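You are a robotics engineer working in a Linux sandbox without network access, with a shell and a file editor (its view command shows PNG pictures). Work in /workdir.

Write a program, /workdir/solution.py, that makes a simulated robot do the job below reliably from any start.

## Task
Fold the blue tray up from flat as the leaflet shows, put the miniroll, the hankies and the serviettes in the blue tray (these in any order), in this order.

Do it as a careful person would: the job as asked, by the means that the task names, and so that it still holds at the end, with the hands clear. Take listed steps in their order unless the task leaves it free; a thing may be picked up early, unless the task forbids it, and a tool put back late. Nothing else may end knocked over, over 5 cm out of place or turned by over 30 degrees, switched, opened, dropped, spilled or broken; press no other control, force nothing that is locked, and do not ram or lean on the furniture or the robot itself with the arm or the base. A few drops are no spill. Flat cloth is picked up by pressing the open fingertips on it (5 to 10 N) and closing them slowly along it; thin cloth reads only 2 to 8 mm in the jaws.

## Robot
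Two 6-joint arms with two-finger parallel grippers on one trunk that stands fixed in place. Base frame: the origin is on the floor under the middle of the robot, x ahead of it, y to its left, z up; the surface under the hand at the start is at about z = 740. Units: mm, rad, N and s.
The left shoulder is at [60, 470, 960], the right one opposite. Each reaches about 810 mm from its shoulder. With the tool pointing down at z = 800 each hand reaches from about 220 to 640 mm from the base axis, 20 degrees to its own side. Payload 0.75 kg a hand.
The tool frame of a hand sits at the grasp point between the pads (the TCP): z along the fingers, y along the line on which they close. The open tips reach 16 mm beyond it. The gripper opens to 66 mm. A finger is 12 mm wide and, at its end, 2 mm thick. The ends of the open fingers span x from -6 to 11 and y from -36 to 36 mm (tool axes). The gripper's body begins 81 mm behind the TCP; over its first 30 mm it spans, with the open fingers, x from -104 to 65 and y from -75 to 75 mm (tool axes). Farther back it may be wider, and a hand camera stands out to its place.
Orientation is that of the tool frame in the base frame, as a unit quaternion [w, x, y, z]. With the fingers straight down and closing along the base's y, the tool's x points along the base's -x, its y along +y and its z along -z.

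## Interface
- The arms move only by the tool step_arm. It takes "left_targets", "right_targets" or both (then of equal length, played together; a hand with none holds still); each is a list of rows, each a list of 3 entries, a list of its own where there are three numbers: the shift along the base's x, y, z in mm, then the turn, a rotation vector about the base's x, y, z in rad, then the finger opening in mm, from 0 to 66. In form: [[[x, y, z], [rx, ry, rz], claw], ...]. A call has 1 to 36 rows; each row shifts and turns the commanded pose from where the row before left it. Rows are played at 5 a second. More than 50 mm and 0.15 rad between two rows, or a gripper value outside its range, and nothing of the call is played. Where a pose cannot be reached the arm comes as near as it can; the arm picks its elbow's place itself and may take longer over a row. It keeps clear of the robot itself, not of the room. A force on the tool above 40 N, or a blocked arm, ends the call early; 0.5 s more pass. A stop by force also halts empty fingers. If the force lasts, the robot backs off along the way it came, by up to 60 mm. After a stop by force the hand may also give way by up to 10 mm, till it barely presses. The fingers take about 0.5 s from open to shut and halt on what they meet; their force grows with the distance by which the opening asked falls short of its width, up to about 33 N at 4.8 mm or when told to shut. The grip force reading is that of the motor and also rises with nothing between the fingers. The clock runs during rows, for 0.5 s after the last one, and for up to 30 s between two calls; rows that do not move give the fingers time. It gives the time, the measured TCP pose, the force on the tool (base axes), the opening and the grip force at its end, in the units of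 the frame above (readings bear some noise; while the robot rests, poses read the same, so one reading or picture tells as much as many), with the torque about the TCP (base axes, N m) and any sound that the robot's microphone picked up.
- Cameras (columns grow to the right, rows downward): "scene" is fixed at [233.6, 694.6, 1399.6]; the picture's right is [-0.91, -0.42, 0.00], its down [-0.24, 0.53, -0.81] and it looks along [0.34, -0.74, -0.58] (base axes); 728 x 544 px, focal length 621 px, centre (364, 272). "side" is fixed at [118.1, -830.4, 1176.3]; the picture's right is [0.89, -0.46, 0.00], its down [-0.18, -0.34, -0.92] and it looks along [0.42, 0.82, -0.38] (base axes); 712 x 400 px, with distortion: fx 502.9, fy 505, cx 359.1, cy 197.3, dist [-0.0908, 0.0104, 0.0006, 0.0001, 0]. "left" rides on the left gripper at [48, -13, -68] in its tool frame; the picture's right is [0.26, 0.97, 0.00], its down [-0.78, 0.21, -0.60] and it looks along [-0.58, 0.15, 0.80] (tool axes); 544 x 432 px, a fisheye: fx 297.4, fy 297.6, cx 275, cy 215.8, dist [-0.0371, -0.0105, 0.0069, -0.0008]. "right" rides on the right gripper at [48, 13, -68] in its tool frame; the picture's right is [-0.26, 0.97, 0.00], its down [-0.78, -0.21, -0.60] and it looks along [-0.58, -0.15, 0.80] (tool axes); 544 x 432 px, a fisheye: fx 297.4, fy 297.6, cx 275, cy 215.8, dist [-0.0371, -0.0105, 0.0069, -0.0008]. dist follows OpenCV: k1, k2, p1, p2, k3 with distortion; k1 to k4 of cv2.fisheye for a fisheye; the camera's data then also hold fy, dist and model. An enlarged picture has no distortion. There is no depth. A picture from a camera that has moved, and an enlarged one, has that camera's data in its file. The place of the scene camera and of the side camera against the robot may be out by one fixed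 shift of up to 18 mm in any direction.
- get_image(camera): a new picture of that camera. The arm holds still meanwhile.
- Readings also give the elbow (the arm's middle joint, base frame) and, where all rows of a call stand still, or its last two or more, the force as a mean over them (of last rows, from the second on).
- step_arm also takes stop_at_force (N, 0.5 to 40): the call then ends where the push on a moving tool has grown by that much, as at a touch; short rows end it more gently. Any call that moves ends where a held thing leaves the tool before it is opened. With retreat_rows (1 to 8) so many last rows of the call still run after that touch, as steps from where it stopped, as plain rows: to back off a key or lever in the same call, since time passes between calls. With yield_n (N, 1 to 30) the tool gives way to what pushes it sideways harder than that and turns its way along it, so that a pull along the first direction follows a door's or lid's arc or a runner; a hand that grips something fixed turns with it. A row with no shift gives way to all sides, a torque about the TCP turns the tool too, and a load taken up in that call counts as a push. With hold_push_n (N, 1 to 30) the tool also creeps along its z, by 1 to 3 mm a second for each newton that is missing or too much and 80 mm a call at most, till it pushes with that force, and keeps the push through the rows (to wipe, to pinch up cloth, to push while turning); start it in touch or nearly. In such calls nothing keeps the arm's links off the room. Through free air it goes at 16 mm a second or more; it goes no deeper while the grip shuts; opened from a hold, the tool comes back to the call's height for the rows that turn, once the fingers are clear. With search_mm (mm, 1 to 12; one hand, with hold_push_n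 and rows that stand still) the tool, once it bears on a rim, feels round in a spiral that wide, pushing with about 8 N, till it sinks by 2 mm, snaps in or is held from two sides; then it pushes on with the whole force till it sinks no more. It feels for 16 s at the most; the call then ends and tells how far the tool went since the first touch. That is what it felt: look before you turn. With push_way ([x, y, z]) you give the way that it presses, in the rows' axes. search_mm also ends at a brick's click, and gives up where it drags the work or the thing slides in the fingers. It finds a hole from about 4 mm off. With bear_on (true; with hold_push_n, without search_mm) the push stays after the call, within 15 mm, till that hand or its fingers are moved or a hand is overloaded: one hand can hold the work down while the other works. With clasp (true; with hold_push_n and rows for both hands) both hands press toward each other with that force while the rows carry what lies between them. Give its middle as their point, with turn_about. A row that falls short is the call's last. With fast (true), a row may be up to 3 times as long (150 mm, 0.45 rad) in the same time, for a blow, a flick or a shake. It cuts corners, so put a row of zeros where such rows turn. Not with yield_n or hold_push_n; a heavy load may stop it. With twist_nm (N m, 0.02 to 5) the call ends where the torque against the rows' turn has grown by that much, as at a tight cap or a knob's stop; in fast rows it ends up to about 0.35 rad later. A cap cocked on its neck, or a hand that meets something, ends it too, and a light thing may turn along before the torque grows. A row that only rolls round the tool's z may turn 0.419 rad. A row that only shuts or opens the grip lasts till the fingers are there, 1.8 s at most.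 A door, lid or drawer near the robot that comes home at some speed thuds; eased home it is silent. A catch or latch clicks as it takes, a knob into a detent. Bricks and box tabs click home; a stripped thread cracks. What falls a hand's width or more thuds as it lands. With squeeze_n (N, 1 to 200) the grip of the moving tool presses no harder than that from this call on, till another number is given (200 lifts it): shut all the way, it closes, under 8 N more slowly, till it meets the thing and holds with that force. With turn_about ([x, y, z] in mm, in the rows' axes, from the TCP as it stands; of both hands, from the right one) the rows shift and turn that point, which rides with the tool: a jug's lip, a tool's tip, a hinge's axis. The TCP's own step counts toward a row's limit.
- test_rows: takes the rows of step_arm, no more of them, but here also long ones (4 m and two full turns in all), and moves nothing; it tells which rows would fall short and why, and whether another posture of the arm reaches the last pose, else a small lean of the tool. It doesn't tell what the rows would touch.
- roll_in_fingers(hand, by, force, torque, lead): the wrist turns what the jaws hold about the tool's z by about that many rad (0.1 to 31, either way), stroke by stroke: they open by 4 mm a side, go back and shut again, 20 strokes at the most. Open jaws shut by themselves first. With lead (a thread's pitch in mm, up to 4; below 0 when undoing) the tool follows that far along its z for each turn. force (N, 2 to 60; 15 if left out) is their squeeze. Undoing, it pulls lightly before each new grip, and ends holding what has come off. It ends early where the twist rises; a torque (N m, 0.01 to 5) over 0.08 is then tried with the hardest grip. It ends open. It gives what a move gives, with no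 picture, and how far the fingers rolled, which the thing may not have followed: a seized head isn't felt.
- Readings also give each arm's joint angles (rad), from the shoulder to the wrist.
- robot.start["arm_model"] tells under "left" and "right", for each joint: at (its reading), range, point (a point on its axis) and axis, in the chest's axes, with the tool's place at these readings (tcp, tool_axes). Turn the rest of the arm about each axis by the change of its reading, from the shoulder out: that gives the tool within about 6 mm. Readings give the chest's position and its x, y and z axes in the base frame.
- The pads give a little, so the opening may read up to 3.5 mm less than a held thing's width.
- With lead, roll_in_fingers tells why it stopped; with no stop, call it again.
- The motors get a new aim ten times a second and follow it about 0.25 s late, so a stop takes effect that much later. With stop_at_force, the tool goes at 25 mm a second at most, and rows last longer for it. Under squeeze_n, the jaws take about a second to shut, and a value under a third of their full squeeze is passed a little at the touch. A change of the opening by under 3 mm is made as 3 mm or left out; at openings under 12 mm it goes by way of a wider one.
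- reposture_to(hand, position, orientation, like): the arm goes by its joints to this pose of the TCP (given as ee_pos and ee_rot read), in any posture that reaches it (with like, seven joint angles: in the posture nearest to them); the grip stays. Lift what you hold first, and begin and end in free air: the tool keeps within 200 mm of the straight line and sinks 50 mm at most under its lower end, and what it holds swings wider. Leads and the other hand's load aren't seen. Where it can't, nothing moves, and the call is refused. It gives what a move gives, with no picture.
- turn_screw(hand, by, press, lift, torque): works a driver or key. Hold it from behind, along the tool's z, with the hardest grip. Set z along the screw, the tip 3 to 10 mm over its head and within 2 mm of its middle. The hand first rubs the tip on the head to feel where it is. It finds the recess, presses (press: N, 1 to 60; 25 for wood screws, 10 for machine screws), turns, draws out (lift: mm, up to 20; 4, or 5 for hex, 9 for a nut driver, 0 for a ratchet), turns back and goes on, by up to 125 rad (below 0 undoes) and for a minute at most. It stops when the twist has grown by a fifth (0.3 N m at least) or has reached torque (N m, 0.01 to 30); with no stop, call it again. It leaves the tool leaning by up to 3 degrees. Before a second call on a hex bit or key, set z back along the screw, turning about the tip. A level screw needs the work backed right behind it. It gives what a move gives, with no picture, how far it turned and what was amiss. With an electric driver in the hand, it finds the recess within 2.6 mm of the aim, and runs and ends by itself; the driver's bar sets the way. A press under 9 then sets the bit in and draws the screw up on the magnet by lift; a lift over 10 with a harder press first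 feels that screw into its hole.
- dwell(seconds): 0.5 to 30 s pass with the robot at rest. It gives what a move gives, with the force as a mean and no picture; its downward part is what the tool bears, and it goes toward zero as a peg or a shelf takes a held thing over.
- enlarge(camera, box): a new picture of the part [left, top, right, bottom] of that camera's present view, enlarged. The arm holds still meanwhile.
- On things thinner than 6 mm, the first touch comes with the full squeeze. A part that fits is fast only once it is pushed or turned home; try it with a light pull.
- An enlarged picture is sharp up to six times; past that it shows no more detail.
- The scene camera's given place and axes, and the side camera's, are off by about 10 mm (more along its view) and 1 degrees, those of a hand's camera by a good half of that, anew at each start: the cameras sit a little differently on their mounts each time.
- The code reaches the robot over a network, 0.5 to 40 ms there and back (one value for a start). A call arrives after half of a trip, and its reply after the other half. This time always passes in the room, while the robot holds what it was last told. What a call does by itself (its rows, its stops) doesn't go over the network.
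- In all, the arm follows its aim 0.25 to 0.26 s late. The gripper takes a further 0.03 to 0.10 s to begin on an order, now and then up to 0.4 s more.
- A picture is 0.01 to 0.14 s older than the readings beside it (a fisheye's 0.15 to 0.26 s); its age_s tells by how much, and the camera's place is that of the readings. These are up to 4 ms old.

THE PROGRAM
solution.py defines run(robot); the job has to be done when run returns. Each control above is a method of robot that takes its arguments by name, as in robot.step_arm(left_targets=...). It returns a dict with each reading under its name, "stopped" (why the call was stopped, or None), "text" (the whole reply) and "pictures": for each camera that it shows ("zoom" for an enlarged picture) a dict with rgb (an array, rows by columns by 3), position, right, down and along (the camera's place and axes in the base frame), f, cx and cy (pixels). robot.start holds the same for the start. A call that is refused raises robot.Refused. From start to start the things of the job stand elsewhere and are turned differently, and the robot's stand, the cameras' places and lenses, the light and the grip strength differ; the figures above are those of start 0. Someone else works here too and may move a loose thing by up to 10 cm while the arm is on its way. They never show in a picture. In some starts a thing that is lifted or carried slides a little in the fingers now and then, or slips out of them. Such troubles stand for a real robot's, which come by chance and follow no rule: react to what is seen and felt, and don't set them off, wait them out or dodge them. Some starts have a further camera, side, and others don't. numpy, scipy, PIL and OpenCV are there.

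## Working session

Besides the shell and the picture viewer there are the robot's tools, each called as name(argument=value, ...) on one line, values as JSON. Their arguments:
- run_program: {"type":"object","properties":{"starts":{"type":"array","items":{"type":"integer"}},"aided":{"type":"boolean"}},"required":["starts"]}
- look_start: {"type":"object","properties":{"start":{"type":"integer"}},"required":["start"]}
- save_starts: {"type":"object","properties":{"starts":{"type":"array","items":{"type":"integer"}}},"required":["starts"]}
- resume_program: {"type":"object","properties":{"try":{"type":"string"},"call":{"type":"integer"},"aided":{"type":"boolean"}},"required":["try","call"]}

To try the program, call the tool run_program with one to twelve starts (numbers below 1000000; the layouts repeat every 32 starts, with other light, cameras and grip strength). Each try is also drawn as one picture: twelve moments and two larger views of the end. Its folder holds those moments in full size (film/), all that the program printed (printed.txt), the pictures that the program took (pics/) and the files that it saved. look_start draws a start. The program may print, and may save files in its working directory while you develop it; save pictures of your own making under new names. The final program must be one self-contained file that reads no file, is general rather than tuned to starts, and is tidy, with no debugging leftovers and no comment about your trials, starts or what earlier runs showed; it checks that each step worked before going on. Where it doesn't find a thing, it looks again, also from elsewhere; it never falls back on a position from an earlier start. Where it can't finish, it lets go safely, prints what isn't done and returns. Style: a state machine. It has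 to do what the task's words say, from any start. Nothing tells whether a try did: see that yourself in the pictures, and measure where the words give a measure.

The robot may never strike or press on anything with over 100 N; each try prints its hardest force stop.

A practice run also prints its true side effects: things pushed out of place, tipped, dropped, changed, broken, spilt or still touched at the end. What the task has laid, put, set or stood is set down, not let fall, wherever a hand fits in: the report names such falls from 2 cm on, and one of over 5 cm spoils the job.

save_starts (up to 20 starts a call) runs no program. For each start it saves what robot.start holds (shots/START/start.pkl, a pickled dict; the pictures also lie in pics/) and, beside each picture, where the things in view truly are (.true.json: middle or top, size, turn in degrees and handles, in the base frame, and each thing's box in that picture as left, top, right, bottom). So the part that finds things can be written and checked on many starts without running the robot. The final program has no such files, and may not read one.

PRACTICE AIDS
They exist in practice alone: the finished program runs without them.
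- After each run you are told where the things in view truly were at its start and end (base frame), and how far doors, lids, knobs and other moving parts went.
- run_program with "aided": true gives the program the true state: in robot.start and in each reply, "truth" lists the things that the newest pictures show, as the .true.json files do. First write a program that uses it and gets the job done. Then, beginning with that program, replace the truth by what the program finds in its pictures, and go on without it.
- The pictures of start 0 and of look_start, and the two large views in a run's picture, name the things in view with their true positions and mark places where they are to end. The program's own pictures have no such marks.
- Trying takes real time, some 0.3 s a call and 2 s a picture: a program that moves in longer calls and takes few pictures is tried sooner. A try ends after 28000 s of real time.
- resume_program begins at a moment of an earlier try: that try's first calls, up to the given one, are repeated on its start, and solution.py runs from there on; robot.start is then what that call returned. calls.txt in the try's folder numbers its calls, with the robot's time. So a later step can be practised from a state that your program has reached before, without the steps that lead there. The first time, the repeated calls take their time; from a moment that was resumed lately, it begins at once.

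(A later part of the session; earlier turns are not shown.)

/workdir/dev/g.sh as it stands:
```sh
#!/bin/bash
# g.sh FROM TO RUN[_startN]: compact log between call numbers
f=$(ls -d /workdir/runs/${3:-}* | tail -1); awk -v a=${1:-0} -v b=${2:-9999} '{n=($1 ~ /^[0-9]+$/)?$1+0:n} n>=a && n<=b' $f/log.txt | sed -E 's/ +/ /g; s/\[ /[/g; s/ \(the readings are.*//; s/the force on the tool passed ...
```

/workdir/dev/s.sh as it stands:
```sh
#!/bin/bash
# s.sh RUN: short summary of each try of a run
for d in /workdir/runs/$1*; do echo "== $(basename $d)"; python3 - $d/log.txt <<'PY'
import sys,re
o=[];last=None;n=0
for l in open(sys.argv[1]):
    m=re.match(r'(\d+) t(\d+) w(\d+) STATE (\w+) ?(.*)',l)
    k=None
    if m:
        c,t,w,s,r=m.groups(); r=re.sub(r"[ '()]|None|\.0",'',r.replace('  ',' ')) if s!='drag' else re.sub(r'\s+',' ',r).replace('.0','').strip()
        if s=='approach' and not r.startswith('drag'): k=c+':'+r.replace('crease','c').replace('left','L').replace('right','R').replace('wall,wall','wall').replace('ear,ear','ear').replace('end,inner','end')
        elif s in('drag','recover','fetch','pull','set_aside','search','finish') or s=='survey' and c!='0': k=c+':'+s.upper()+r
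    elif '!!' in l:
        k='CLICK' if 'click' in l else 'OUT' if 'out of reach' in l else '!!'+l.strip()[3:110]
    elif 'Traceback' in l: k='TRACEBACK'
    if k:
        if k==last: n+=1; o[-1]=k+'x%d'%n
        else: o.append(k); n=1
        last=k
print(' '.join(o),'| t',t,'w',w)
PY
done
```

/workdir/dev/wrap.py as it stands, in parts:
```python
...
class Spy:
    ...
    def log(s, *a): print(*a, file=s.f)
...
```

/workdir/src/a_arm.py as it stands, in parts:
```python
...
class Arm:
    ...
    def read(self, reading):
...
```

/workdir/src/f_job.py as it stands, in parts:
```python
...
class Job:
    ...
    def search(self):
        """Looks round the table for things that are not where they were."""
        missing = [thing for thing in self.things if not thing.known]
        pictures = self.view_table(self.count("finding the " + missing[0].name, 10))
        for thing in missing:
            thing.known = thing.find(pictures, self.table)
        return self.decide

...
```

run_program(starts=[147,63,39,54], aided=true)

```text
start 147: the program ran to its end; ended at 792 s after 523 calls; force stops 0; side effects: none; picture: runs/063_start147/film.png
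truly, at the start (base frame, mm): blue tray middle [412.0, 28.0, 741.0], turned -45.0 degrees; miniroll middle [384.0, 271.0, 789.0], turned 129.0 degrees; blue tray inside top [415.0, 30.0, 743.0], turned -45.0 degrees; hankies middle [470.0, -383.0, 753.0], turned -94.0 degrees; serviettes middle [377.0, -310.0, 758.0], turned -103.0 degrees; blue tray left outer wall middle [312.0, 126.0, 741.0], turned to 0.0 degrees (shut 90.0, open 0.0); blue tray right front ear middle [440.0, -136.0, 741.0], turned to 0.0 degrees (shut 90.0, open 0.0); blue tray left front ear middle [248.0, 53.0, 741.0], turned to 0.0 degrees (shut 90.0, open 0.0); blue tray left wall top middle [287.0, 150.0, 741.0], turned to 0.0 degrees (shut 90.0, open 0.0); blue tray front wall middle [343.0, -42.0, 741.0], turned to 0.0 degrees (shut 90.0, open 0.0); blue tray left back ear middle [384.0, 191.0, 741.0], turned to 0.0 degrees (shut 90.0, open 0.0); blue tray left inner wall middle [263.0, 174.0, 741.0], turned to 0.0 degrees (shut 90.0, open 0.0); blue tray back wall middle [481.0, 98.0, 741.0], turned to 0.0 degrees (shut 90.0, open 0.0); blue tray right wall top middle [536.0, -95.0, 741.0], turned to 0.0 degrees (shut 90.0, open 0.0); blue tray right inner wall middle [561.0, -119.0, 741.0], turned to 0.0 degrees (shut 90.0, open 0.0); blue tray right outer wall middle [511.0, -71.0, 741.0], turned to 0.0 degrees (shut 90.0, open 0.0)
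truly, at the end (base frame, mm): blue tray middle [398.0, -39.0, 741.0], turned -105.0 degrees; miniroll middle [417.0, 19.0, 792.0], turned 109.0 degrees; blue tray inside top [402.0, -40.0, 743.0], turned -105.0 degrees; hankies middle [399.0, -38.0, 756.0], turned 165.0 degrees; serviettes middle [382.0, -107.0, 761.0], turned 169.0 degrees; blue tray right wall top middle [370.0, -141.0, 805.0], turned to 83.6 degrees (shut 90.0, open 0.0); blue tray right front ear middle [335.0, -131.0, 772.0], turned to 89.6 degrees (shut 90.0, open 0.0); blue tray right outer wall middle [370.0, -144.0, 773.0], turned to 89.6 degrees (shut 90.0, open 0.0); blue tray right inner wall middle [371.0, -137.0, 774.0], turned to 95.7 degrees (shut 90.0, open 0.0); blue tray right back ear middle [406.0, -150.0, 772.0], turned to 89.6 degrees (shut 90.0, open 0.0); blue tray front wall middle [333.0, -21.0, 773.0], turned to 89.2 degrees (shut 90.0, open 0.0); blue tray back wall middle [462.0, -57.0, 773.0], turned to 89.4 degrees (shut 90.0, open 0.0); blue tray left wall top middle [426.0, 63.0, 805.0], turned to 84.3 degrees (shut 90.0, open 0.0); blue tray left inner wall middle [425.0, 59.0, 774.0], turned to 95.0 degrees (shut 90.0, open 0.0); blue tray left front ear middle [390.0, 72.0, 772.0], turned to 89.6 degrees (shut 90.0, open 0.0); blue tray left outer wall middle [426.0, 66.0, 773.0], turned to 89.6 degrees (shut 90.0, open 0.0)
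truly, parts that move: blue tray left outer wall turns from 90 (shut) to 0 (open) degrees: 0 at the start, -0.2 to 90.4 on the way, 89.6 at the end; blue tray right front ear turns from 90 (shut) to 0 (open) degrees: 0 at the start, -35.8 to 155.2 on the way, 89.6 at the end; blue tray left front ear turns from 90 (shut) to 0 (open) degrees: 0 at the start, -35.8 to 153.1 on the way, 89.6 at the end; blue tray left wall top turns from 90 (shut) to 0 (open) degrees: 0 at the start, -0.5 to 99 on the way, 84.3 at the end; blue tray front wall turns from 90 (shut) to 0 (open) degrees: 0 at the start, 0 to 148.9 on the way, 89.2 at the end; blue tray left back ear turns from 90 (shut) to 0 (open) degrees: 0 at the start, -59.2 to 156.9 on the way, 89.6 at the end; blue tray left inner wall turns from 90 (shut) to 0 (open) degrees: 0 at the start, -0.1 to 110.2 on the way, 95 at the end; blue tray back wall turns from 90 (shut) to 0 (open) degrees: 0 at the start, -0.2 to 155.3 on the way, 89.4 at the end
Stopped: too many attempts at picking up the serviettes. Not done: packing the serviettes.
t 792.1 calls 523 pics 183 {'sliding the tray': 4, "creasing ('inner', -1)": 2, "creasing ('wall', 1)": 3, 'picking up the serviettes': 13, 'finding the serviettes': 8}

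start 63: the program ran to its end; ended at 451 s after 312 calls; force stops 0; side effects: none; picture: runs/063_start63/film.png
truly, at the start (base frame, mm): blue tray middle [490.0, 21.0, 741.0], turned -78.0 degrees; miniroll middle [719.0, 302.0, 789.0], turned 105.0 degrees; blue tray inside top [493.0, 22.0, 743.0], turned -78.0 degrees; hankies middle [673.0, -419.0, 753.0], turned 170.0 degrees; serviettes middle [474.0, -327.0, 758.0], turned -146.0 degrees; blue tray right front ear middle [424.0, -131.0, 741.0], turned to 0.0 degrees (shut 90.0, open 0.0); blue tray right wall top middle [527.0, -150.0, 741.0], turned to 0.0 degrees (shut 90.0, open 0.0); blue tray right inner wall middle [535.0, -183.0, 741.0], turned to 0.0 degrees (shut 90.0, open 0.0); blue tray right outer wall middle [520.0, -116.0, 741.0], turned to 0.0 degrees (shut 90.0, open 0.0); blue tray front wall middle [394.0, 0.0, 741.0], turned to 0.0 degrees (shut 90.0, open 0.0); blue tray left front ear middle [366.0, 132.0, 741.0], turned to 0.0 degrees (shut 90.0, open 0.0); blue tray right back ear middle [613.0, -90.0, 741.0], turned to 0.0 degrees (shut 90.0, open 0.0); blue tray left outer wall middle [459.0, 158.0, 741.0], turned to 0.0 degrees (shut 90.0, open 0.0); blue tray left wall top middle [452.0, 192.0, 741.0], turned to 0.0 degrees (shut 90.0, open 0.0); blue tray left inner wall middle [445.0, 225.0, 741.0], turned to 0.0 degrees (shut 90.0, open 0.0); blue tray back wall middle [585.0, 42.0, 741.0], turned to 0.0 degrees (shut 90.0, open 0.0)
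truly, at the end (base frame, mm): blue tray middle [400.0, 10.0, 741.0], turned -98.0 degrees; miniroll middle [719.0, 302.0, 789.0], turned 105.0 degrees; blue tray inside top [404.0, 9.0, 743.0], turned -98.0 degrees; hankies middle [673.0, -419.0, 753.0], turned 170.0 degrees; serviettes middle [474.0, -327.0, 758.0], turned -146.0 degrees; blue tray right inner wall middle [371.0, -196.0, 750.0], turned to 14.3 degrees (shut 90.0, open 0.0); blue tray left inner wall middle [430.0, 216.0, 749.0], turned to 13.8 degrees (shut 90.0, open 0.0); blue tray right front ear middle [348.0, -89.0, 773.0], turned to 88.4 degrees (shut 90.0, open 0.0); blue tray left front ear middle [377.0, 118.0, 773.0], turned to 91.3 degrees (shut 90.0, open 0.0); blue tray right wall top middle [376.0, -163.0, 742.0], turned to 0.6 degrees (shut 90.0, open 0.0); blue tray left wall top middle [425.0, 183.0, 742.0], turned to 0.1 degrees (shut 90.0, open 0.0); blue tray right outer wall middle [381.0, -129.0, 742.0], turned to 0.0 degrees (shut 90.0, open 0.0); blue tray left outer wall middle [420.0, 149.0, 742.0], turned to 0.0 degrees (shut 90.0, open 0.0); blue tray right back ear middle [423.0, -98.0, 773.0], turned to 92.5 degrees (shut 90.0, open 0.0); blue tray left back ear middle [504.0, 125.0, 771.0], turned to -38.6 degrees (shut 90.0, open 0.0); blue tray front wall middle [333.0, 19.0, 773.0], turned to 87.0 degrees (shut 90.0, open 0.0)
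truly, parts that move: blue tray right front ear turns from 90 (shut) to 0 (open) degrees: 0 at the start, -27.9 to 152.7 on the way, 88.4 at the end; blue tray right wall top turns from 90 (shut) to 0 (open) degrees: 0 at the start, -0.6 to 1.2 on the way, 0.6 at the end; blue tray right inner wall turns from 90 (shut) to 0 (open) degrees: 0 at the start, 0 to 39.6 on the way, 14.3 at the end; blue tray right outer wall turns from 90 (shut) to 0 (open) degrees: 0 at the start, -0.1 to 0.4 on the way, 0 at the end; blue tray front wall turns from 90 (shut) to 0 (open) degrees: 0 at the start, 0 to 146.9 on the way, 87 at the end; blue tray left front ear turns from 90 (shut) to 0 (open) degrees: 0 at the start, -27.9 to 157.3 on the way, 91.3 at the end; blue tray right back ear turns from 90 (shut) to 0 (open) degrees: 0 at the start, -71.8 to 159.8 on the way, 92.5 at the end; blue tray left outer wall turns from 90 (shut) to 0 (open) degrees: 0 at the start, -0.2 to 0.8 on the way, 0 at the end
Stopped: development stop. Not done: folding the tray, packing the hankies, packing the serviettes, packing the miniroll.
t 451.4 calls 312 pics 104 {'sliding the tray': 3, "creasing ('wall', 1)": 2, "raising ('wall', 1)": 2, "folding ('ear', -1, 1)": 4}

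start 39: the program ran to its end; ended at 661 s after 456 calls; force stops 0; side effects: none; picture: runs/063_start39/film.png
truly, at the start (base frame, mm): blue tray middle [466.0, 5.0, 741.0], turned -111.0 degrees; miniroll middle [691.0, 277.0, 789.0], turned 72.0 degrees; blue tray inside top [470.0, 3.0, 743.0], turned -111.0 degrees; hankies middle [712.0, -356.0, 753.0], turned 117.0 degrees; serviettes middle [557.0, -368.0, 758.0], turned -76.0 degrees; blue tray left front ear middle [425.0, 165.0, 741.0], turned to 0.0 degrees (shut 90.0, open 0.0); blue tray front wall middle [375.0, 40.0, 741.0], turned to 0.0 degrees (shut 90.0, open 0.0); blue tray left outer wall middle [517.0, 135.0, 741.0], turned to 0.0 degrees (shut 90.0, open 0.0); blue tray left wall top middle [530.0, 167.0, 741.0], turned to 0.0 degrees (shut 90.0, open 0.0); blue tray left inner wall middle [542.0, 199.0, 741.0], turned to 0.0 degrees (shut 90.0, open 0.0); blue tray right inner wall middle [390.0, -190.0, 741.0], turned to 0.0 degrees (shut 90.0, open 0.0); blue tray right wall top middle [403.0, -158.0, 741.0], turned to 0.0 degrees (shut 90.0, open 0.0); blue tray right outer wall middle [415.0, -126.0, 741.0], turned to 0.0 degrees (shut 90.0, open 0.0); blue tray right front ear middle [327.0, -86.0, 741.0], turned to 0.0 degrees (shut 90.0, open 0.0); blue tray left back ear middle [605.0, 95.0, 741.0], turned to 0.0 degrees (shut 90.0, open 0.0); blue tray right back ear middle [507.0, -156.0, 741.0], turned to 0.0 degrees (shut 90.0, open 0.0)
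truly, at the end (base frame, mm): blue tray middle [408.0, -31.0, 741.0], turned -93.0 degrees; miniroll middle [413.0, 29.0, 792.0], turned 38.0 degrees; blue tray inside top [412.0, -31.0, 743.0], turned -93.0 degrees; hankies middle [411.0, -28.0, 756.0], turned 177.0 degrees; serviettes middle [406.0, -103.0, 761.0], turned -1.0 degrees; blue tray left wall top middle [414.0, 74.0, 805.0], turned to 82.4 degrees (shut 90.0, open 0.0); blue tray right wall top middle [403.0, -136.0, 805.0], turned to 82.3 degrees (shut 90.0, open 0.0); blue tray left front ear middle [377.0, 76.0, 772.0], turned to 89.6 degrees (shut 90.0, open 0.0); blue tray right front ear middle [366.0, -134.0, 772.0], turned to 89.6 degrees (shut 90.0, open 0.0); blue tray left outer wall middle [414.0, 77.0, 773.0], turned to 89.6 degrees (shut 90.0, open 0.0); blue tray right outer wall middle [403.0, -139.0, 773.0], turned to 89.6 degrees (shut 90.0, open 0.0); blue tray left inner wall middle [414.0, 70.0, 774.0], turned to 96.9 degrees (shut 90.0, open 0.0); blue tray right inner wall middle [403.0, -132.0, 774.0], turned to 97.0 degrees (shut 90.0, open 0.0); blue tray left back ear middle [451.0, 72.0, 772.0], turned to 89.6 degrees (shut 90.0, open 0.0); blue tray right back ear middle [440.0, -138.0, 772.0], turned to 89.6 degrees (shut 90.0, open 0.0); blue tray front wall middle [342.0, -27.0, 773.0], turned to 89.4 degrees (shut 90.0, open 0.0)
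truly, parts that move: blue tray left front ear turns from 90 (shut) to 0 (open) degrees: 0 at the start, -40.7 to 154.9 on the way, 89.6 at the end; blue tray front wall turns from 90 (shut) to 0 (open) degrees: 0 at the start, 0 to 150.1 on the way, 89.4 at the end; blue tray left outer wall turns from 90 (shut) to 0 (open) degrees: 0 at the start, -0.2 to 90.5 on the way, 89.6 at the end; blue tray left wall top turns from 90 (shut) to 0 (open) degrees: 0 at the start, -0.7 to 99.3 on the way, 82.4 at the end; blue tray left inner wall turns from 90 (shut) to 0 (open) degrees: 0 at the start, 0 to 111.4 on the way, 96.9 at the end; blue tray right inner wall turns from 90 (shut) to 0 (open) degrees: 0 at the start, -0.6 to 108.7 on the way, 97 at the end; blue tray right wall top turns from 90 (shut) to 0 (open) degrees: 0 at the start, -0.8 to 98.4 on the way, 82.3 at the end; blue tray right outer wall turns from 90 (shut) to 0 (open) degrees: 0 at the start, -0.1 to 90.5 on the way, 89.6 at the end
The tray is folded; the miniroll, the hankies and the serviettes are in it.
t 660.6 calls 456 pics 142 {"creasing ('inner', -1)": 2, 'sliding the tray': 4, "creasing ('wall', 1)": 2, "raising ('wall', 1)": 2, 'picking up the hankies': 2}

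start 54: the program ran to its end; ended at 267 s after 200 calls; force stops 1, the hardest at 40 N; side effects: none; picture: runs/063_start54/film.png
truly, at the start (base frame, mm): blue tray middle [451.0, 1.0, 741.0], turned -105.0 degrees; miniroll middle [695.0, 284.0, 789.0], turned -131.0 degrees; blue tray inside top [455.0, 0.0, 743.0], turned -105.0 degrees; hankies middle [646.0, -346.0, 753.0], turned -166.0 degrees; serviettes middle [429.0, -382.0, 758.0], turned 102.0 degrees; blue tray right inner wall middle [396.0, -201.0, 741.0], turned to 0.0 degrees (shut 90.0, open 0.0); blue tray right wall top middle [405.0, -168.0, 741.0], turned to 0.0 degrees (shut 90.0, open 0.0); blue tray right outer wall middle [414.0, -134.0, 741.0], turned to 0.0 degrees (shut 90.0, open 0.0); blue tray right front ear middle [322.0, -104.0, 741.0], turned to 0.0 degrees (shut 90.0, open 0.0); blue tray right back ear middle [509.0, -154.0, 741.0], turned to 0.0 degrees (shut 90.0, open 0.0); blue tray left front ear middle [393.0, 156.0, 741.0], turned to 0.0 degrees (shut 90.0, open 0.0); blue tray front wall middle [356.0, 26.0, 741.0], turned to 0.0 degrees (shut 90.0, open 0.0); blue tray left outer wall middle [487.0, 136.0, 741.0], turned to 0.0 degrees (shut 90.0, open 0.0); blue tray left wall top middle [496.0, 170.0, 741.0], turned to 0.0 degrees (shut 90.0, open 0.0); blue tray left inner wall middle [505.0, 203.0, 741.0], turned to 0.0 degrees (shut 90.0, open 0.0); blue tray back wall middle [546.0, -25.0, 741.0], turned to 0.0 degrees (shut 90.0, open 0.0)
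truly, at the end (base frame, mm): blue tray middle [421.0, 37.0, 741.0], turned -114.0 degrees; miniroll middle [695.0, 284.0, 789.0], turned -131.0 degrees; blue tray inside top [424.0, 36.0, 743.0], turned -114.0 degrees; hankies middle [646.0, -346.0, 753.0], turned -166.0 degrees; serviettes middle [429.0, -382.0, 758.0], turned 102.0 degrees; blue tray left outer wall middle [478.0, 165.0, 742.0], turned to 0.1 degrees (shut 90.0, open 0.0); blue tray right back ear middle [454.0, -125.0, 742.0], turned to 0.5 degrees (shut 90.0, open 0.0); blue tray left wall top middle [492.0, 197.0, 742.0], turned to 0.1 degrees (shut 90.0, open 0.0); blue tray left front ear middle [389.0, 199.0, 750.0], turned to 0.0 degrees (shut 90.0, open 0.0); blue tray back wall middle [510.0, -3.0, 742.0], turned to 0.0 degrees (shut 90.0, open 0.0); blue tray left inner wall middle [506.0, 227.0, 750.0], turned to 14.8 degrees (shut 90.0, open 0.0); blue tray left back ear middle [564.0, 121.0, 742.0], turned to 0.0 degrees (shut 90.0, open 0.0); blue tray right outer wall middle [364.0, -91.0, 742.0], turned to 0.3 degrees (shut 90.0, open 0.0); blue tray front wall middle [332.0, 77.0, 750.0], turned to 16.1 degrees (shut 90.0, open 0.0); blue tray right wall top middle [349.0, -122.0, 742.0], turned to 0.1 degrees (shut 90.0, open 0.0); blue tray right inner wall middle [336.0, -153.0, 750.0], turned to 14.9 degrees (shut 90.0, open 0.0)
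truly, parts that move: blue tray right inner wall turns from 90 (shut) to 0 (open) degrees: 0 at the start, 0 to 40 on the way, 14.9 at the end; blue tray right wall top turns from 90 (shut) to 0 (open) degrees: 0 at the start, -0.5 to 1.6 on the way, 0.1 at the end; blue tray right outer wall turns from 90 (shut) to 0 (open) degrees: 0 at the start, -0.1 to 0.5 on the way, 0.3 at the end; blue tray right front ear turns from 90 (shut) to 0 (open) degrees: 0 at the start, 0 to 0.1 on the way, 0.1 at the end; blue tray right back ear turns from 90 (shut) to 0 (open) degrees: 0 at the start, 0 to 0.6 on the way, 0.5 at the end; blue tray left front ear turns from 90 (shut) to 0 (open) degrees: 0 at the start, 0 to 0.1 on the way, 0 at the end; blue tray front wall turns from 90 (shut) to 0 (open) degrees: 0 at the start, 0 to 41.9 on the way, 16.1 at the end; blue tray left outer wall turns from 90 (shut) to 0 (open) degrees: 0 at the start, -0.1 to 0.3 on the way, 0.1 at the end
Stopped: development stop. Not done: folding the tray, packing the hankies, packing the serviettes, packing the miniroll.
t 266.5 calls 200 pics 59 {"creasing ('wall', -1)": 2, "creasing ('wall', 1)": 4}
```

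```bash
cd /workdir; dev/s.sh 063
```

```text
== 063_start147
31:DRAG[400 -30 25] 36:c,wall,-1,R 60:c,inner,-1,R 79:c,inner,-1,R 99:c,wall,1,L 125:c,wall,1,L 144:c,wall,1,L 162:c,inner,1,L 182:wall,-1,R 208:DRAG[420 -20 20] 213:wall,1,L 231:ear,1,1,L 249:ear,-1,-1,R 274:DRAG[410 10 -25] 279:ear,1,-1,R 296:ear,-1,1,L 314:end,1,L CLICK 345:end,-1,R CLICK 389:DRAG[410 -40 -15] 394:FETCHserviettes 415:FETCHhankies 436:FETCHminiroll 457:FETCHserviettes 460:SEARCH 464:FETCHserviettes 467:SEARCH 471:FETCHserviettes 474:SEARCH 478:FETCHserviettes 481:SEARCH 485:FETCHserviettes 488:FETCHserviettes 491:SEARCH 495:FETCHserviettes 498:SEARCH 502:FETCHserviettes 505:FETCHserviettes 508:SEARCH 512:FETCHserviettes 515:SEARCH 519:FETCHserviettes 522:FETCHserviettes | t 790 w 1380
== 063_start39
25:c,inner,-1,R 50:c,inner,-1,R 75:DRAG[410 -10 -15] 80:c,wall,1,R 102:c,wall,1,R 120:c,inner,1,L 151:DRAG[430 50 -20] 156:c,wall,-1,L 179:wall,-1,L 205:DRAG[ 380 10 0] 210:wall,1,R 228:wall,1,R 241:ear,-1,-1,R 259:ear,1,-1,R 271:ear,-1,1,L 289:ear,1,1,L 301:end,1,L CLICK 332:end,-1,R CLICK 376:DRAG[410 -30 0] 381:FETCHserviettes 402:FETCHhankies 405:PULL 410:FETCHhankies 431:FETCHminiroll 452:FINISH | t 654 w 1185
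== 063_start54
25:c,inner,-1,R 48:c,inner,1,L 80:DRAG[410 40 -25] 85:c,wall,-1,L !!stopped in row 1 (left hand): the force on the tool passed its limit at 40 N (the readings are from after t 99:RECOVER 105:c,wall,-1,L 127:c,wall,1,R 151:c,wall,1,R 167:c,wall,1,R 184:c,wall,1,R | t 263 w 509
== 063_start63
25:c,inner,1,L 56:DRAG[ 410 10 15] 61:c,wall,1,L 83:c,wall,1,L 102:c,inner,-1,R 133:DRAG[430 50 -20] 138:c,wall,-1,L 161:wall,-1,L 187:DRAG[390 0 -5] 192:wall,1,R 210:wall,1,R 223:ear,1,-1,R 241:ear,-1,-1,R 253:ear,-1,1,L 271:ear,-1,1,L 282:ear,-1,1,L 298:ear,-1,1,L | t 450 w 833
```

```bash
cd /workdir && W=175 dev/g.sh 80 200 063_start54 | grep -v "rise\|travel\|descend\|STATE \(judge\|decide\|check\)" | sed -E 's/ (fw|liw|riw)=[0-9]+ (liw|riw)=[0-9]+( riw=[0-9]+)?$//' | cut -c1-150
```

```text
 80 t104 press r[-0.2 -140.8 1.6] lag[-0.2 -0.8 3.0] r0.3 F[-3 -5 15] q0.1 w0.0 p2 l[0.8 140.9 3.5] lag[0.8 0.9 4.9] r0.3 F[-5 3 16] q0.4 w0.0 p2
80 t104 w225 STATE drag [410.0 40.0 -25.0] 
 81 t107 drag r[-78.4 -112.7 2.0] lag[-3.6 -1.3 1.4] r1.3 F[3 -4 7] q0.2 w0.0 p6 l[-30.6 167.2 3.6] lag[-2.6 2.5 1.0] r0.8 F[6 -3 3] q0.1 w0.0 p5
 SEE tray [414.7 35.0 -22.9] err [-1.3 -0.0 0.1] liw=15/12 riw=15/14 agree [(84, 0), (39, 0), (35, 0)] | h[-2 -3] | s[-4 -2] | m[2 -1]
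85 t110 w244 STATE approach ('crease', ('wall', -1), 'left') 
 SEE tray [414.8 34.9 -22.9] err [-1.2 -0.1 0.1] liw=15/12 riw=15/15 agree [(92, 0), (34, 0), (23, 0)] | h[-2 -3] | s[-4 -2] | m[2 -1]
 90 t116 press r[0.3 -89.7 30.7] lag[0.3 -1.7 -0.5] r0.1 F[0 1 2] q0.2 w24.0
 91 t118 press r[0.7 -88.8 1.5] lag[0.7 -0.8 1.3] r0.6 F[-2 -8 22] q0.2 w24.2 p8
93 t120 w260 STATE crease 
 94 t121 crease l[-132.5 84.4 5.1] lag[0.5 -0.6 0.1] r0.5 F[-6 3 3] q0.2 w65.9
 95 t123 crease l[-98.8 84.0 2.2] lag[1.3 -1.0 1.7] r0.3 F[-8 4 29] q0.7 w65.9 p12
 96 t124 crease l[-98.9 84.0 1.8] lag[1.2 -1.0 1.3] r0.5 F[-4 1 26] q0.6 w65.6 p12
 97 t125 crease l[-99.1 84.2 1.4] lag[1.0 -0.8 0.8] r0.5 F[-4 1 24] q0.6 w65.4 p12
 98 t125 crease l[-99.3 84.2 1.0] lag[0.8 -0.8 0.4] r0.1 F[-8 3 23] q-1.0 w65.9 p12
 !! stopped in row 1 (left hand):  40 N
 99 t126 crease l[-97.7 84.4 1.2] lag[0.0 0.0 0.0] r0.0 F[-3 1 4] q-0.3 w61.1
99 t126 w272 STATE recover 
 100 t128 open_hands l[-97.9 84.0 1.5] lag[-0.2 -0.4 0.3] r0.0 F[0 1 1] q0.1 w65.9 r[-0.2 -87.7 2.9] lag[-1.2 1.0 1.1] r0.5 F[-1 0 1] q0.1 w34.1
 SEE tray [416.8 35.7 -23.0] err [-1.2 -0.3 0.0] liw=15/12 riw=15/14 agree [(51, 0), (56, 0), (62, 0)] | h[-2 -3] | s[-4 -2] | m[2 -1]
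105 t134 w287 STATE approach ('crease', ('wall', -1), 'left') 
 SEE tray [416.6 35.5 -23.1] err [-1.4 -0.5 -0.1] liw=15/12 riw=15/14 agree [(92, 0), (35, 0), (24, 0)] | h[-2 -3] | s[-4 -2] | m[2 -1]
 110 t141 press r[-0.5 -87.4 31.9] lag[-0.5 0.6 0.7] r0.4 F[1 2 2] q0.2 w24.0
 111 t143 press r[-0.5 -89.2 1.7] lag[-0.5 -1.2 1.4] r0.6 F[-3 -11 24] q0.2 w24.2 p8
113 t145 w304 STATE crease 
 114 t146 crease l[-135.6 84.6 4.6] lag[-0.6 -0.4 -0.4] r0.3 F[2 -2 4] q0.2 w65.9
 115 t148 crease l[-104.0 86.5 2.2] lag[-1.9 1.5 1.6] r0.6 F[-5 3 31] q0.8 w65.8 p12
 116 t149 crease l[-103.9 86.6 1.5] lag[-1.8 1.6 0.9] r0.8 F[-8 5 30] q0.8 w65.9 p12
 117 t150 crease l[-103.9 86.6 1.1] lag[-1.8 1.6 0.5] r0.6 F[-10 4 28] q-0.2 w65.9 p12
 118 t155 crease l[-99.8 86.4 1.1] lag[2.3 1.4 0.5] r0.3 F[-5 4 28] q-0.5 w57.0 p12
 119 t156 crease l[-67.0 86.4 2.7] lag[2.2 1.4 0.4] r0.4 F[-9 3 25] q-0.9 w57.0 p11
 120 t158 crease l[-66.5 87.1 2.5] lag[2.7 2.1 0.3] r1.1 F[-16 4 28] q-0.9 w56.8 p11
 121 t160 crease l[-66.2 88.0 2.9] lag[2.9 3.0 0.7] r0.9 F[-18 7 20] q-0.5 w56.6 p6
 122 t161 crease l[-67.6 87.8 3.7] lag[1.5 2.8 1.4] r0.5 F[-13 4 4] q-0.3 w65.8
 123 t163 crease l[-68.4 84.1 62.8] lag[0.8 -0.9 0.6] r0.3 F[8 -3 -3] q0.1 w65.9
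 SEE tray [417.6 37.0 -23.0] err [-1.4 -0.0 0.0] fw=16/16 liw=15/12 riw=15/14 agree [(83, 0), (32, 0), (0, 1)] | h[-2 -3] | s[-4 -2] | m[2 -1]
127 t164 w347 STATE approach ('crease', ('wall', 1), 'right') 
 SEE tray [418.9 38.6 -23.1] err [-1.1 -0.4 -0.1] fw=16/16 liw=15/12 riw=15/14 agree [(77, 0), (22, 0), (46, 0)] | h[-2 -3] | s[-4 -2] | m[2 -1]
 133 t174 press l[-1.7 88.0 30.1] lag[-1.7 -0.0 -1.1] r0.2 F[2 0 3] q0.2 w24.2
 134 t177 press l[-1.2 87.5 3.0] lag[-1.2 -0.5 2.7] r0.4 F[-14 2 26] q0.3 w23.8 p8
136 t179 w368 STATE crease 
 137 t180 crease r[131.4 -85.8 -2.0] lag[-1.6 -0.8 -7.0] r0.3 F[5 7 2] q0.1 w65.9
 138 t182 crease r[99.3 -85.2 -0.6] lag[-0.8 -0.2 -1.2] r0.8 F[0 4 22] q0.6 w65.4 p12
 139 t183 crease r[99.1 -85.3 -0.6] lag[-1.0 -0.3 -1.2] r0.5 F[2 7 9] q0.3 w65.8 p12
 140 t183 crease r[99.0 -85.8 -0.9] lag[-1.1 -0.8 -1.5] r0.8 F[6 12 10] q0.1 w65.9 p12
 141 t184 crease r[98.9 -85.8 -0.9] lag[-1.2 -0.8 -1.5] r0.6 F[6 12 9] q-0.0 w65.9 p12
 142 t185 crease r[98.9 -86.1 -0.9] lag[-1.2 -1.1 -1.5] r0.3 F[5 11 9] q-0.5 w65.9 p12
 143 t191 crease r[100.8 -87.2 -0.2] lag[0.7 -2.2 -0.7] r0.6 F[0 -5 6] q0.0 w56.8 p12
 144 t192 crease r[69.1 -87.1 0.9] lag[2.0 -2.1 -1.1] r0.3 F[2 -1 10] q-0.4 w53.4 p12 fw=16 bw=2
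 145 t194 crease r[64.3 -87.5 -2.1] lag[-2.8 -2.5 -4.1] r2.5 F[8 9 7] q-0.1 w43.5 p12
 146 t196 crease r[66.5 -83.3 5.9] lag[-0.6 1.7 3.9] r0.7 F[1 7 -4] q-0.1 w65.9
 147 t197 crease r[69.3 -82.8 67.4] lag[2.2 2.2 5.4] r0.8 F[-5 -12 0] q0.1 w65.9
 SEE tray [419.8 37.4 -23.8] err [-1.2 0.4 0.2] fw=16/16 liw=15/12 riw=15/14 agree [(58, 0), (0, 0), (40, 0)] | h[-2 -3] | s[-4 -2] | m[2 -1]
151 t199 w405 STATE approach ('crease', ('wall', 1), 'right') 
154 t202 w410 STATE crease 
 155 t203 crease r[133.6 -85.1 2.9] lag[-1.4 -0.1 -2.1] r0.2 F[1 2 1] q-0.1 w65.9
 156 t205 crease r[101.8 -84.6 -0.7] lag[-0.3 0.4 -1.3] r1.2 F[-2 -1 24] q0.6 w65.8 p12
 157 t206 crease r[101.6 -84.9 -0.8] lag[-0.5 0.1 -1.4] r1.1 F[4 11 11] q0.3 w65.9 p12
 158 t207 crease r[101.9 -85.2 -0.8] lag[-0.3 -0.2 -1.4] r1.1 F[6 14 11] q-0.3 w65.9 p12
 159 t212 crease r[102.0 -85.9 -0.9] lag[-0.1 -0.9 -1.5] r0.7 F[2 3 10] q-0.4 w53.8 p12
 160 t213 crease r[69.1 -86.0 0.8] lag[-0.1 -1.0 -1.6] r0.7 F[8 13 11] q-0.5 w53.8 p12
 161 t215 crease r[64.9 -85.7 -2.3] lag[-4.2 -0.7 -4.6] r2.6 F[6 11 10] q-0.2 w43.4 p12
 162 t217 crease r[68.1 -86.4 2.2] lag[-1.0 -1.4 -0.1] r0.2 F[3 8 -5] q-0.1 w65.6
 163 t218 crease r[71.9 -85.6 63.2] lag[2.8 -0.6 0.8] r0.4 F[-4 -12 1] q0.1 w65.6
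 SEE tray [420.1 37.1 -24.0] err [-1.9 0.1 0.0] fw=16/17 liw=15/12 riw=15/15 agree [(57, 0), (0, 0), (40, 0)] | h[-2 -3] | s[-4 -2] | m[2 -1]
167 t220 w438 STATE approach ('crease', ('wall', 1), 'right') 
170 t224 w442 STATE crease 
 171 t225 crease r[131.4 -84.7 4.5] lag[-0.1 0.3 -0.5] r0.3 F[-3 -9 0] q0.2 w65.6
 172 t227 crease r[98.8 -84.2 -0.5] lag[0.2 0.8 -1.1] r1.0 F[3 8 29] q0.7 w65.0 p12
 173 t227 crease r[98.6 -84.4 -0.8] lag[-0.0 0.6 -1.4] r1.0 F[4 12 12] q0.3 w65.4 p12
 174 t228 crease r[98.5 -84.4 -0.9] lag[-0.1 0.6 -1.5] r0.6 F[5 12 12] q-0.1 w65.4 p12
 175 t229 crease r[98.5 -84.5 -0.8] lag[-0.1 0.5 -1.4] r0.4 F[5 13 12] q-0.5 w65.4 p12
 176 t234 crease r[102.9 -86.1 -0.1] lag[4.3 -1.1 -0.7] r0.7 F[3 3 12] q-0.3 w50.6 p12
 177 t235 crease r[70.2 -86.2 1.0] lag[4.5 -1.2 -1.2] r0.9 F[7 9 12] q-0.6 w50.6 p12 fw=16 bw=2
 178 t237 crease r[65.0 -87.7 -2.1] lag[-0.6 -2.7 -4.3] r2.2 F[8 13 9] q-0.2 w44.2 p12
 179 t239 crease r[64.5 -84.5 4.1] lag[-1.1 0.5 1.9] r0.9 F[2 8 -5] q-0.1 w65.9
 180 t240 crease r[67.7 -83.2 64.5] lag[2.1 1.8 2.4] r1.0 F[-4 -13 0] q0.1 w65.9
 SEE tray [419.9 36.9 -24.3] err [-2.1 -0.1 -0.3] fw=16/17 liw=15/12 riw=15/15 agree [(57, 0), (0, 0), (41, 0)] | h[-2 -3] | s[-4 -2] | m[2 -1]
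184 t242 w472 STATE approach ('crease', ('wall', 1), 'right') 
187 t246 w477 STATE crease 
 188 t246 crease r[136.4 -83.1 4.5] lag[-0.6 1.9 -0.5] r0.4 F[-6 -13 2] q0.1 w65.9
 189 t248 crease r[104.2 -82.8 -0.6] lag[0.1 2.2 -1.2] r1.0 F[-5 -9 24] q0.7 w65.6 p12
 190 t249 crease r[103.8 -83.6 -0.7] lag[-0.3 1.4 -1.3] r1.6 F[6 15 12] q0.3 w65.9 p12
 191 t250 crease r[103.7 -83.7 -0.9] lag[-0.4 1.3 -1.5] r1.7 F[5 14 11] q0.0 w65.9 p12
 192 t251 crease r[103.8 -83.7 -0.9] lag[-0.4 1.3 -1.5] r1.6 F[6 13 12] q-0.1 w65.9 p12
 193 t251 crease r[103.8 -85.1 -0.7] lag[-0.3 -0.1 -1.3] r0.7 F[6 14 10] q-0.5 w65.8 p12
 194 t257 crease r[101.4 -85.7 -0.7] lag[-2.7 -0.7 -1.3] r0.5 F[1 5 12] q-0.4 w55.2 p12
 195 t258 crease r[68.3 -85.6 0.9] lag[-2.8 -0.6 -1.1] r0.5 F[8 12 12] q-0.6 w55.2 p12
 196 t260 crease r[64.1 -85.3 -1.9] lag[-7.0 -0.3 -3.9] r2.4 F[7 15 10] q-0.2 w45.4 p12
 197 t262 crease r[70.4 -87.1 2.4] lag[-0.7 -2.1 0.4] r0.1 F[2 10 -5] q-0.1 w65.9
 198 t263 crease r[71.4 -86.2 61.0] lag[0.3 -1.2 -1.0] r0.3 F[-5 -13 1] q0.1 w65.9
 199 t265 open_hands l[0.5 88.6 3.7] lag[3.9 -0.5 3.5] r0.8 F[-4 1 6] q0.1 w33.8 r[70.6 -85.8 61.3] lag[-0.5 -0.8 -0.8] r0.2 F[-4 -10 1] q0.1 w65.9
```

```bash
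cd /workdir && cat > dev/t22.py <<'EOF'
import re,glob,sys
rows=[]
for f in sorted(glob.glob('runs/05[3-9]*/log.txt')+glob.glob('runs/06*/log.txt')+glob.glob('runs/07*/log.txt')):
    if len(sys.argv)>1 and f[5:8]<sys.argv[1]: continue
    L=open(f).read().split('\n'); i=0
    for i,l in enumerate(L):
        m=re.search(r"STATE approach \('crease', \('(\w+)', (-?1)\), '(\w+)'",l)
        if not m: continue
        seq=[];stop=''
        for k in L[i+1:]:
            if 'STATE' in k and 'crease' not in k: break
            if '!!' in k: stop='STOP'
            g=re.search(r'crease [lr]\[(.*?)\] lag\[(.*?)\] r\S+ F\[(.*?)\] q(\S+) w(\S+)( p\d+)?(.*)',k)
            if g: seq.append(([float(x) for x in g[1].split()],[float(x) for x in g[2].split()],[int(x) for x in g[3].split()],float(g[4]),float(g[5]),g[7]))
        if len(seq)<4: continue
        j=next((n for n in range(2,len(seq)) if seq[n][4]<64.2),len(seq)-1)
        key={('wall','1'):'bw',('wall','-1'):'fw',('inner','1'):'liw',('inner','-1'):'riw'}[m[1],m[2]]
        a=re.search(key+r'=(\d+)',seq[-1][5]); a=int(a[1]) if a else 0
        rows.append((key[-2:],f[5:-8].replace('_start','/'),m[3][0],'land %2d lag %4.1f'%(seq[1][2][2],seq[1][1][2]),'pre %2d'%seq[j-1][2][2],' '.join('%2d|%2d/%2.0f'%(s[2][2],sum(x*x for x in s[2])**.5,s[4]) for s in seq[j:j+4]),'->%d'%a,'FAIL' if a<10 else '',stop))
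for r in sorted(rows,key=lambda r:(r[0],int(r[4][4:]))): print(*r)
EOF
python3 dev/t22.py
```

```text
bw 063/54 r land 22 lag -1.2 pre  9  6| 7/57 10|10/53  7|13/44 -4| 8/66 ->0 FAIL 
bw 063/54 r land 24 lag -1.2 pre 10 12|13/55 12|18/55 10|19/45 -5|11/66 ->0 FAIL 
bw 063/54 r land 24 lag -1.3 pre 11 10|10/54 11|18/54 10|16/43 -5| 9/66 ->0 FAIL 
bw 062/65 l land 25 lag  1.6 pre 12 13|13/58 14|15/58 13|19/58 10|12/57 ->17  
bw 063/39 r land 25 lag  1.0 pre 12 13|13/59 14|15/59 13|18/59 20|20/59 ->14  
bw 063/54 r land 29 lag -1.1 pre 12 12|12/51 12|16/51  9|17/44 -5| 9/66 ->0 FAIL 
bw 063/63 l land 24 lag  1.2 pre 12 12|16/63 11|17/63 12|14/44 -5| 5/66 ->0 FAIL 
bw 054/38 l land 27 lag  3.0 pre 13 14|16/60 15|18/60 12|18/60 19|20/60 ->15  
bw 055/66 r land 30 lag  1.2 pre 13 14|14/61 14|15/61 15|17/61 22|22/60 ->0 FAIL 
bw 056/33 l land 30 lag  1.9 pre 13 13|16/63 14|18/62 13|19/62 12|14/60 ->15  
bw 062/65 l land 30 lag  1.6 pre 13 13|14/60 13|18/60 13|19/60  4| 7/44 ->3 FAIL 
bw 063/147 l land 36 lag  4.4 pre 13 15|15/46 -3| 5/66 -5| 5/66 ->0 FAIL 
bw 063/63 l land 28 lag  1.4 pre 13 13|13/60 16|18/60 12|19/60 21|21/60 ->15  
bw 054/34 r land 29 lag  1.8 pre 14 12|12/63 16|17/63 16|18/60 31|31/60 ->0 FAIL 
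bw 063/147 l land 32 lag  1.8 pre 14 13|14/61 14|16/61 15|15/60 21|22/60 ->12  
bw 063/147 l land 31 lag  1.8 pre 14 14|18/59 12|15/59 13|19/58 21|21/57 ->22  
bw 063/39 r land 31 lag  0.9 pre 14 15|16/61 14|17/61 15|15/45 -4| 4/65 ->0 FAIL 
bw 062/115 l land 31 lag  2.4 pre 15 14|15/63 14|16/63 14|16/60 23|25/60 ->14  
bw 062/115 l land 33 lag  1.9 pre 15 15|15/59 15|15/59 16|17/58 22|22/57 ->22  
bw 061/50 l land 33 lag  3.7 pre 18 18|18/64 17|17/64 12|13/60 22|22/60 ->14  STOP
fw 061/50 r land 22 lag  1.0 pre 20 21|21/64 21|22/64 27|30/63 20|26/60 ->15  
fw 054/38 l land 25 lag  0.5 pre 22 25|25/64 24|24/64 28|32/63  8| 8/58 ->42  STOP
fw 062/115 r land 28 lag  3.4 pre 23 26|26/63 24|25/63 29|32/62 21|25/60 ->16  STOP
fw 063/54 l land 29 lag  1.7 pre 23  4| 5/61 ->0 FAIL STOP
fw 054/38 l land 26 lag  0.3 pre 24 24|24/62 23|23/62 25|27/58 31|36/56 ->28  
fw 055/66 r land 29 lag  1.7 pre 24 25|25/61 22|23/61 26|28/61 20|24/61 ->12  
fw 063/63 l land 27 lag  1.0 pre 25 27|27/62 22|23/62 28|32/61 19|24/61 ->12  
fw 056/33 l land 33 lag  1.2 pre 26 27|27/58 26|27/58 28|31/58 23|27/58 ->15  
fw 063/147 r land 34 lag  3.2 pre 26 25|25/60 26|27/60 28|30/60 21|24/60 ->15  
fw 054/38 l land 30 lag  1.0 pre 27 30|32/63 28|30/63 30|33/58 -4|11/59 ->18  STOP
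fw 062/65 l land 33 lag  1.3 pre 27 27|27/61 24|26/61 27|30/61 22|26/60 ->15  
fw 063/39 l land 30 lag  2.2 pre 28 26|26/61 26|27/61 28|32/61 19|21/60 ->15  
fw 063/54 l land 31 lag  1.6 pre 28 28|28/57 25|26/57 28|32/57 20|27/57 ->16  
iw 063/54 r land 23 lag -0.2 pre 18 19|19/61 18|18/61 22|24/60 18|24/58 ->15  
iw 061/50 r land 21 lag  0.7 pre 20 21|21/61 24|24/61 22|23/60 17|19/58 ->14  
iw 063/39 r land 27 lag  5.1 pre 20 18|19/46 11|12/65 -3| 9/66 ->0 FAIL 
iw 063/63 l land 25 lag  1.8 pre 20 22|22/63 18|18/63 22|25/62 19|26/58 ->15  
iw 062/65 r land 23 lag  1.7 pre 21 21|21/63 21|22/62 23|25/62 21|25/58 ->14  
iw 054/38 r land 24 lag  1.8 pre 22 23|23/62 21|22/62 22|24/62 27|31/59 ->15  
iw 055/66 r land 26 lag  1.3 pre 22 23|23/62 22|22/62 22|23/61 20|22/58 ->0 FAIL 
iw 056/33 r land 27 lag  4.3 pre 22 20|20/49  8| 8/65 -4| 5/66 ->0 FAIL 
iw 056/33 r land 27 lag  1.0 pre 22 22|24/60 20|21/60 24|29/60 18|26/58 ->15  
iw 062/115 l land 27 lag  2.0 pre 22 22|22/61 23|24/61 26|29/60 17|23/58 ->15  
iw 063/63 r land 27 lag  3.4 pre 22 24|24/61 23|24/61 26|28/60 18|20/58 ->14  
iw 054/38 l land 30 lag  2.9 pre 23 22|22/61 22|23/61 24|26/60 29|32/59 ->16  
iw 061/50 l land 30 lag  3.3 pre 23 26|26/63 24|26/63 26|28/62 22|25/61 ->14  
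iw 062/65 l land 27 lag  2.5 pre 23 22|22/62 20|20/62 23|24/62 23|26/58 ->14  
iw 063/39 r land 28 lag  1.6 pre 23 22|22/59 24|24/58 25|26/58 20|24/58 ->14  
iw 063/54 l land 27 lag  0.9 pre 23 24|24/60 25|25/60 23|25/60 21|23/58 ->15  
iw 055/66 l land 28 lag  2.2 pre 24 24|24/62 24|25/62 26|28/62 19|21/58 ->14  
iw 056/33 l land 28 lag  2.2 pre 25 25|25/61 21|22/61 25|27/61 20|24/58 ->15  
iw 063/147 r land 30 lag  3.1 pre 25 24|25/58 24|24/58 28|31/58 22|25/58 ->18  
iw 063/39 l land 28 lag  2.6 pre 25 27|27/62 24|25/62 25|26/62 20|23/59 ->14  
iw 063/147 r land 27 lag  3.3 pre 26 26|27/61 21|21/61 25|27/60 21|23/58 ->14  
iw 063/147 l land 25 lag  2.3 pre 26 22|26/63  8|10/65 -4| 8/66 ->15  
iw 062/115 r land 34 lag  2.7 pre 27 27|29/62 22|25/62 25|28/61 21|25/58 ->14  
```

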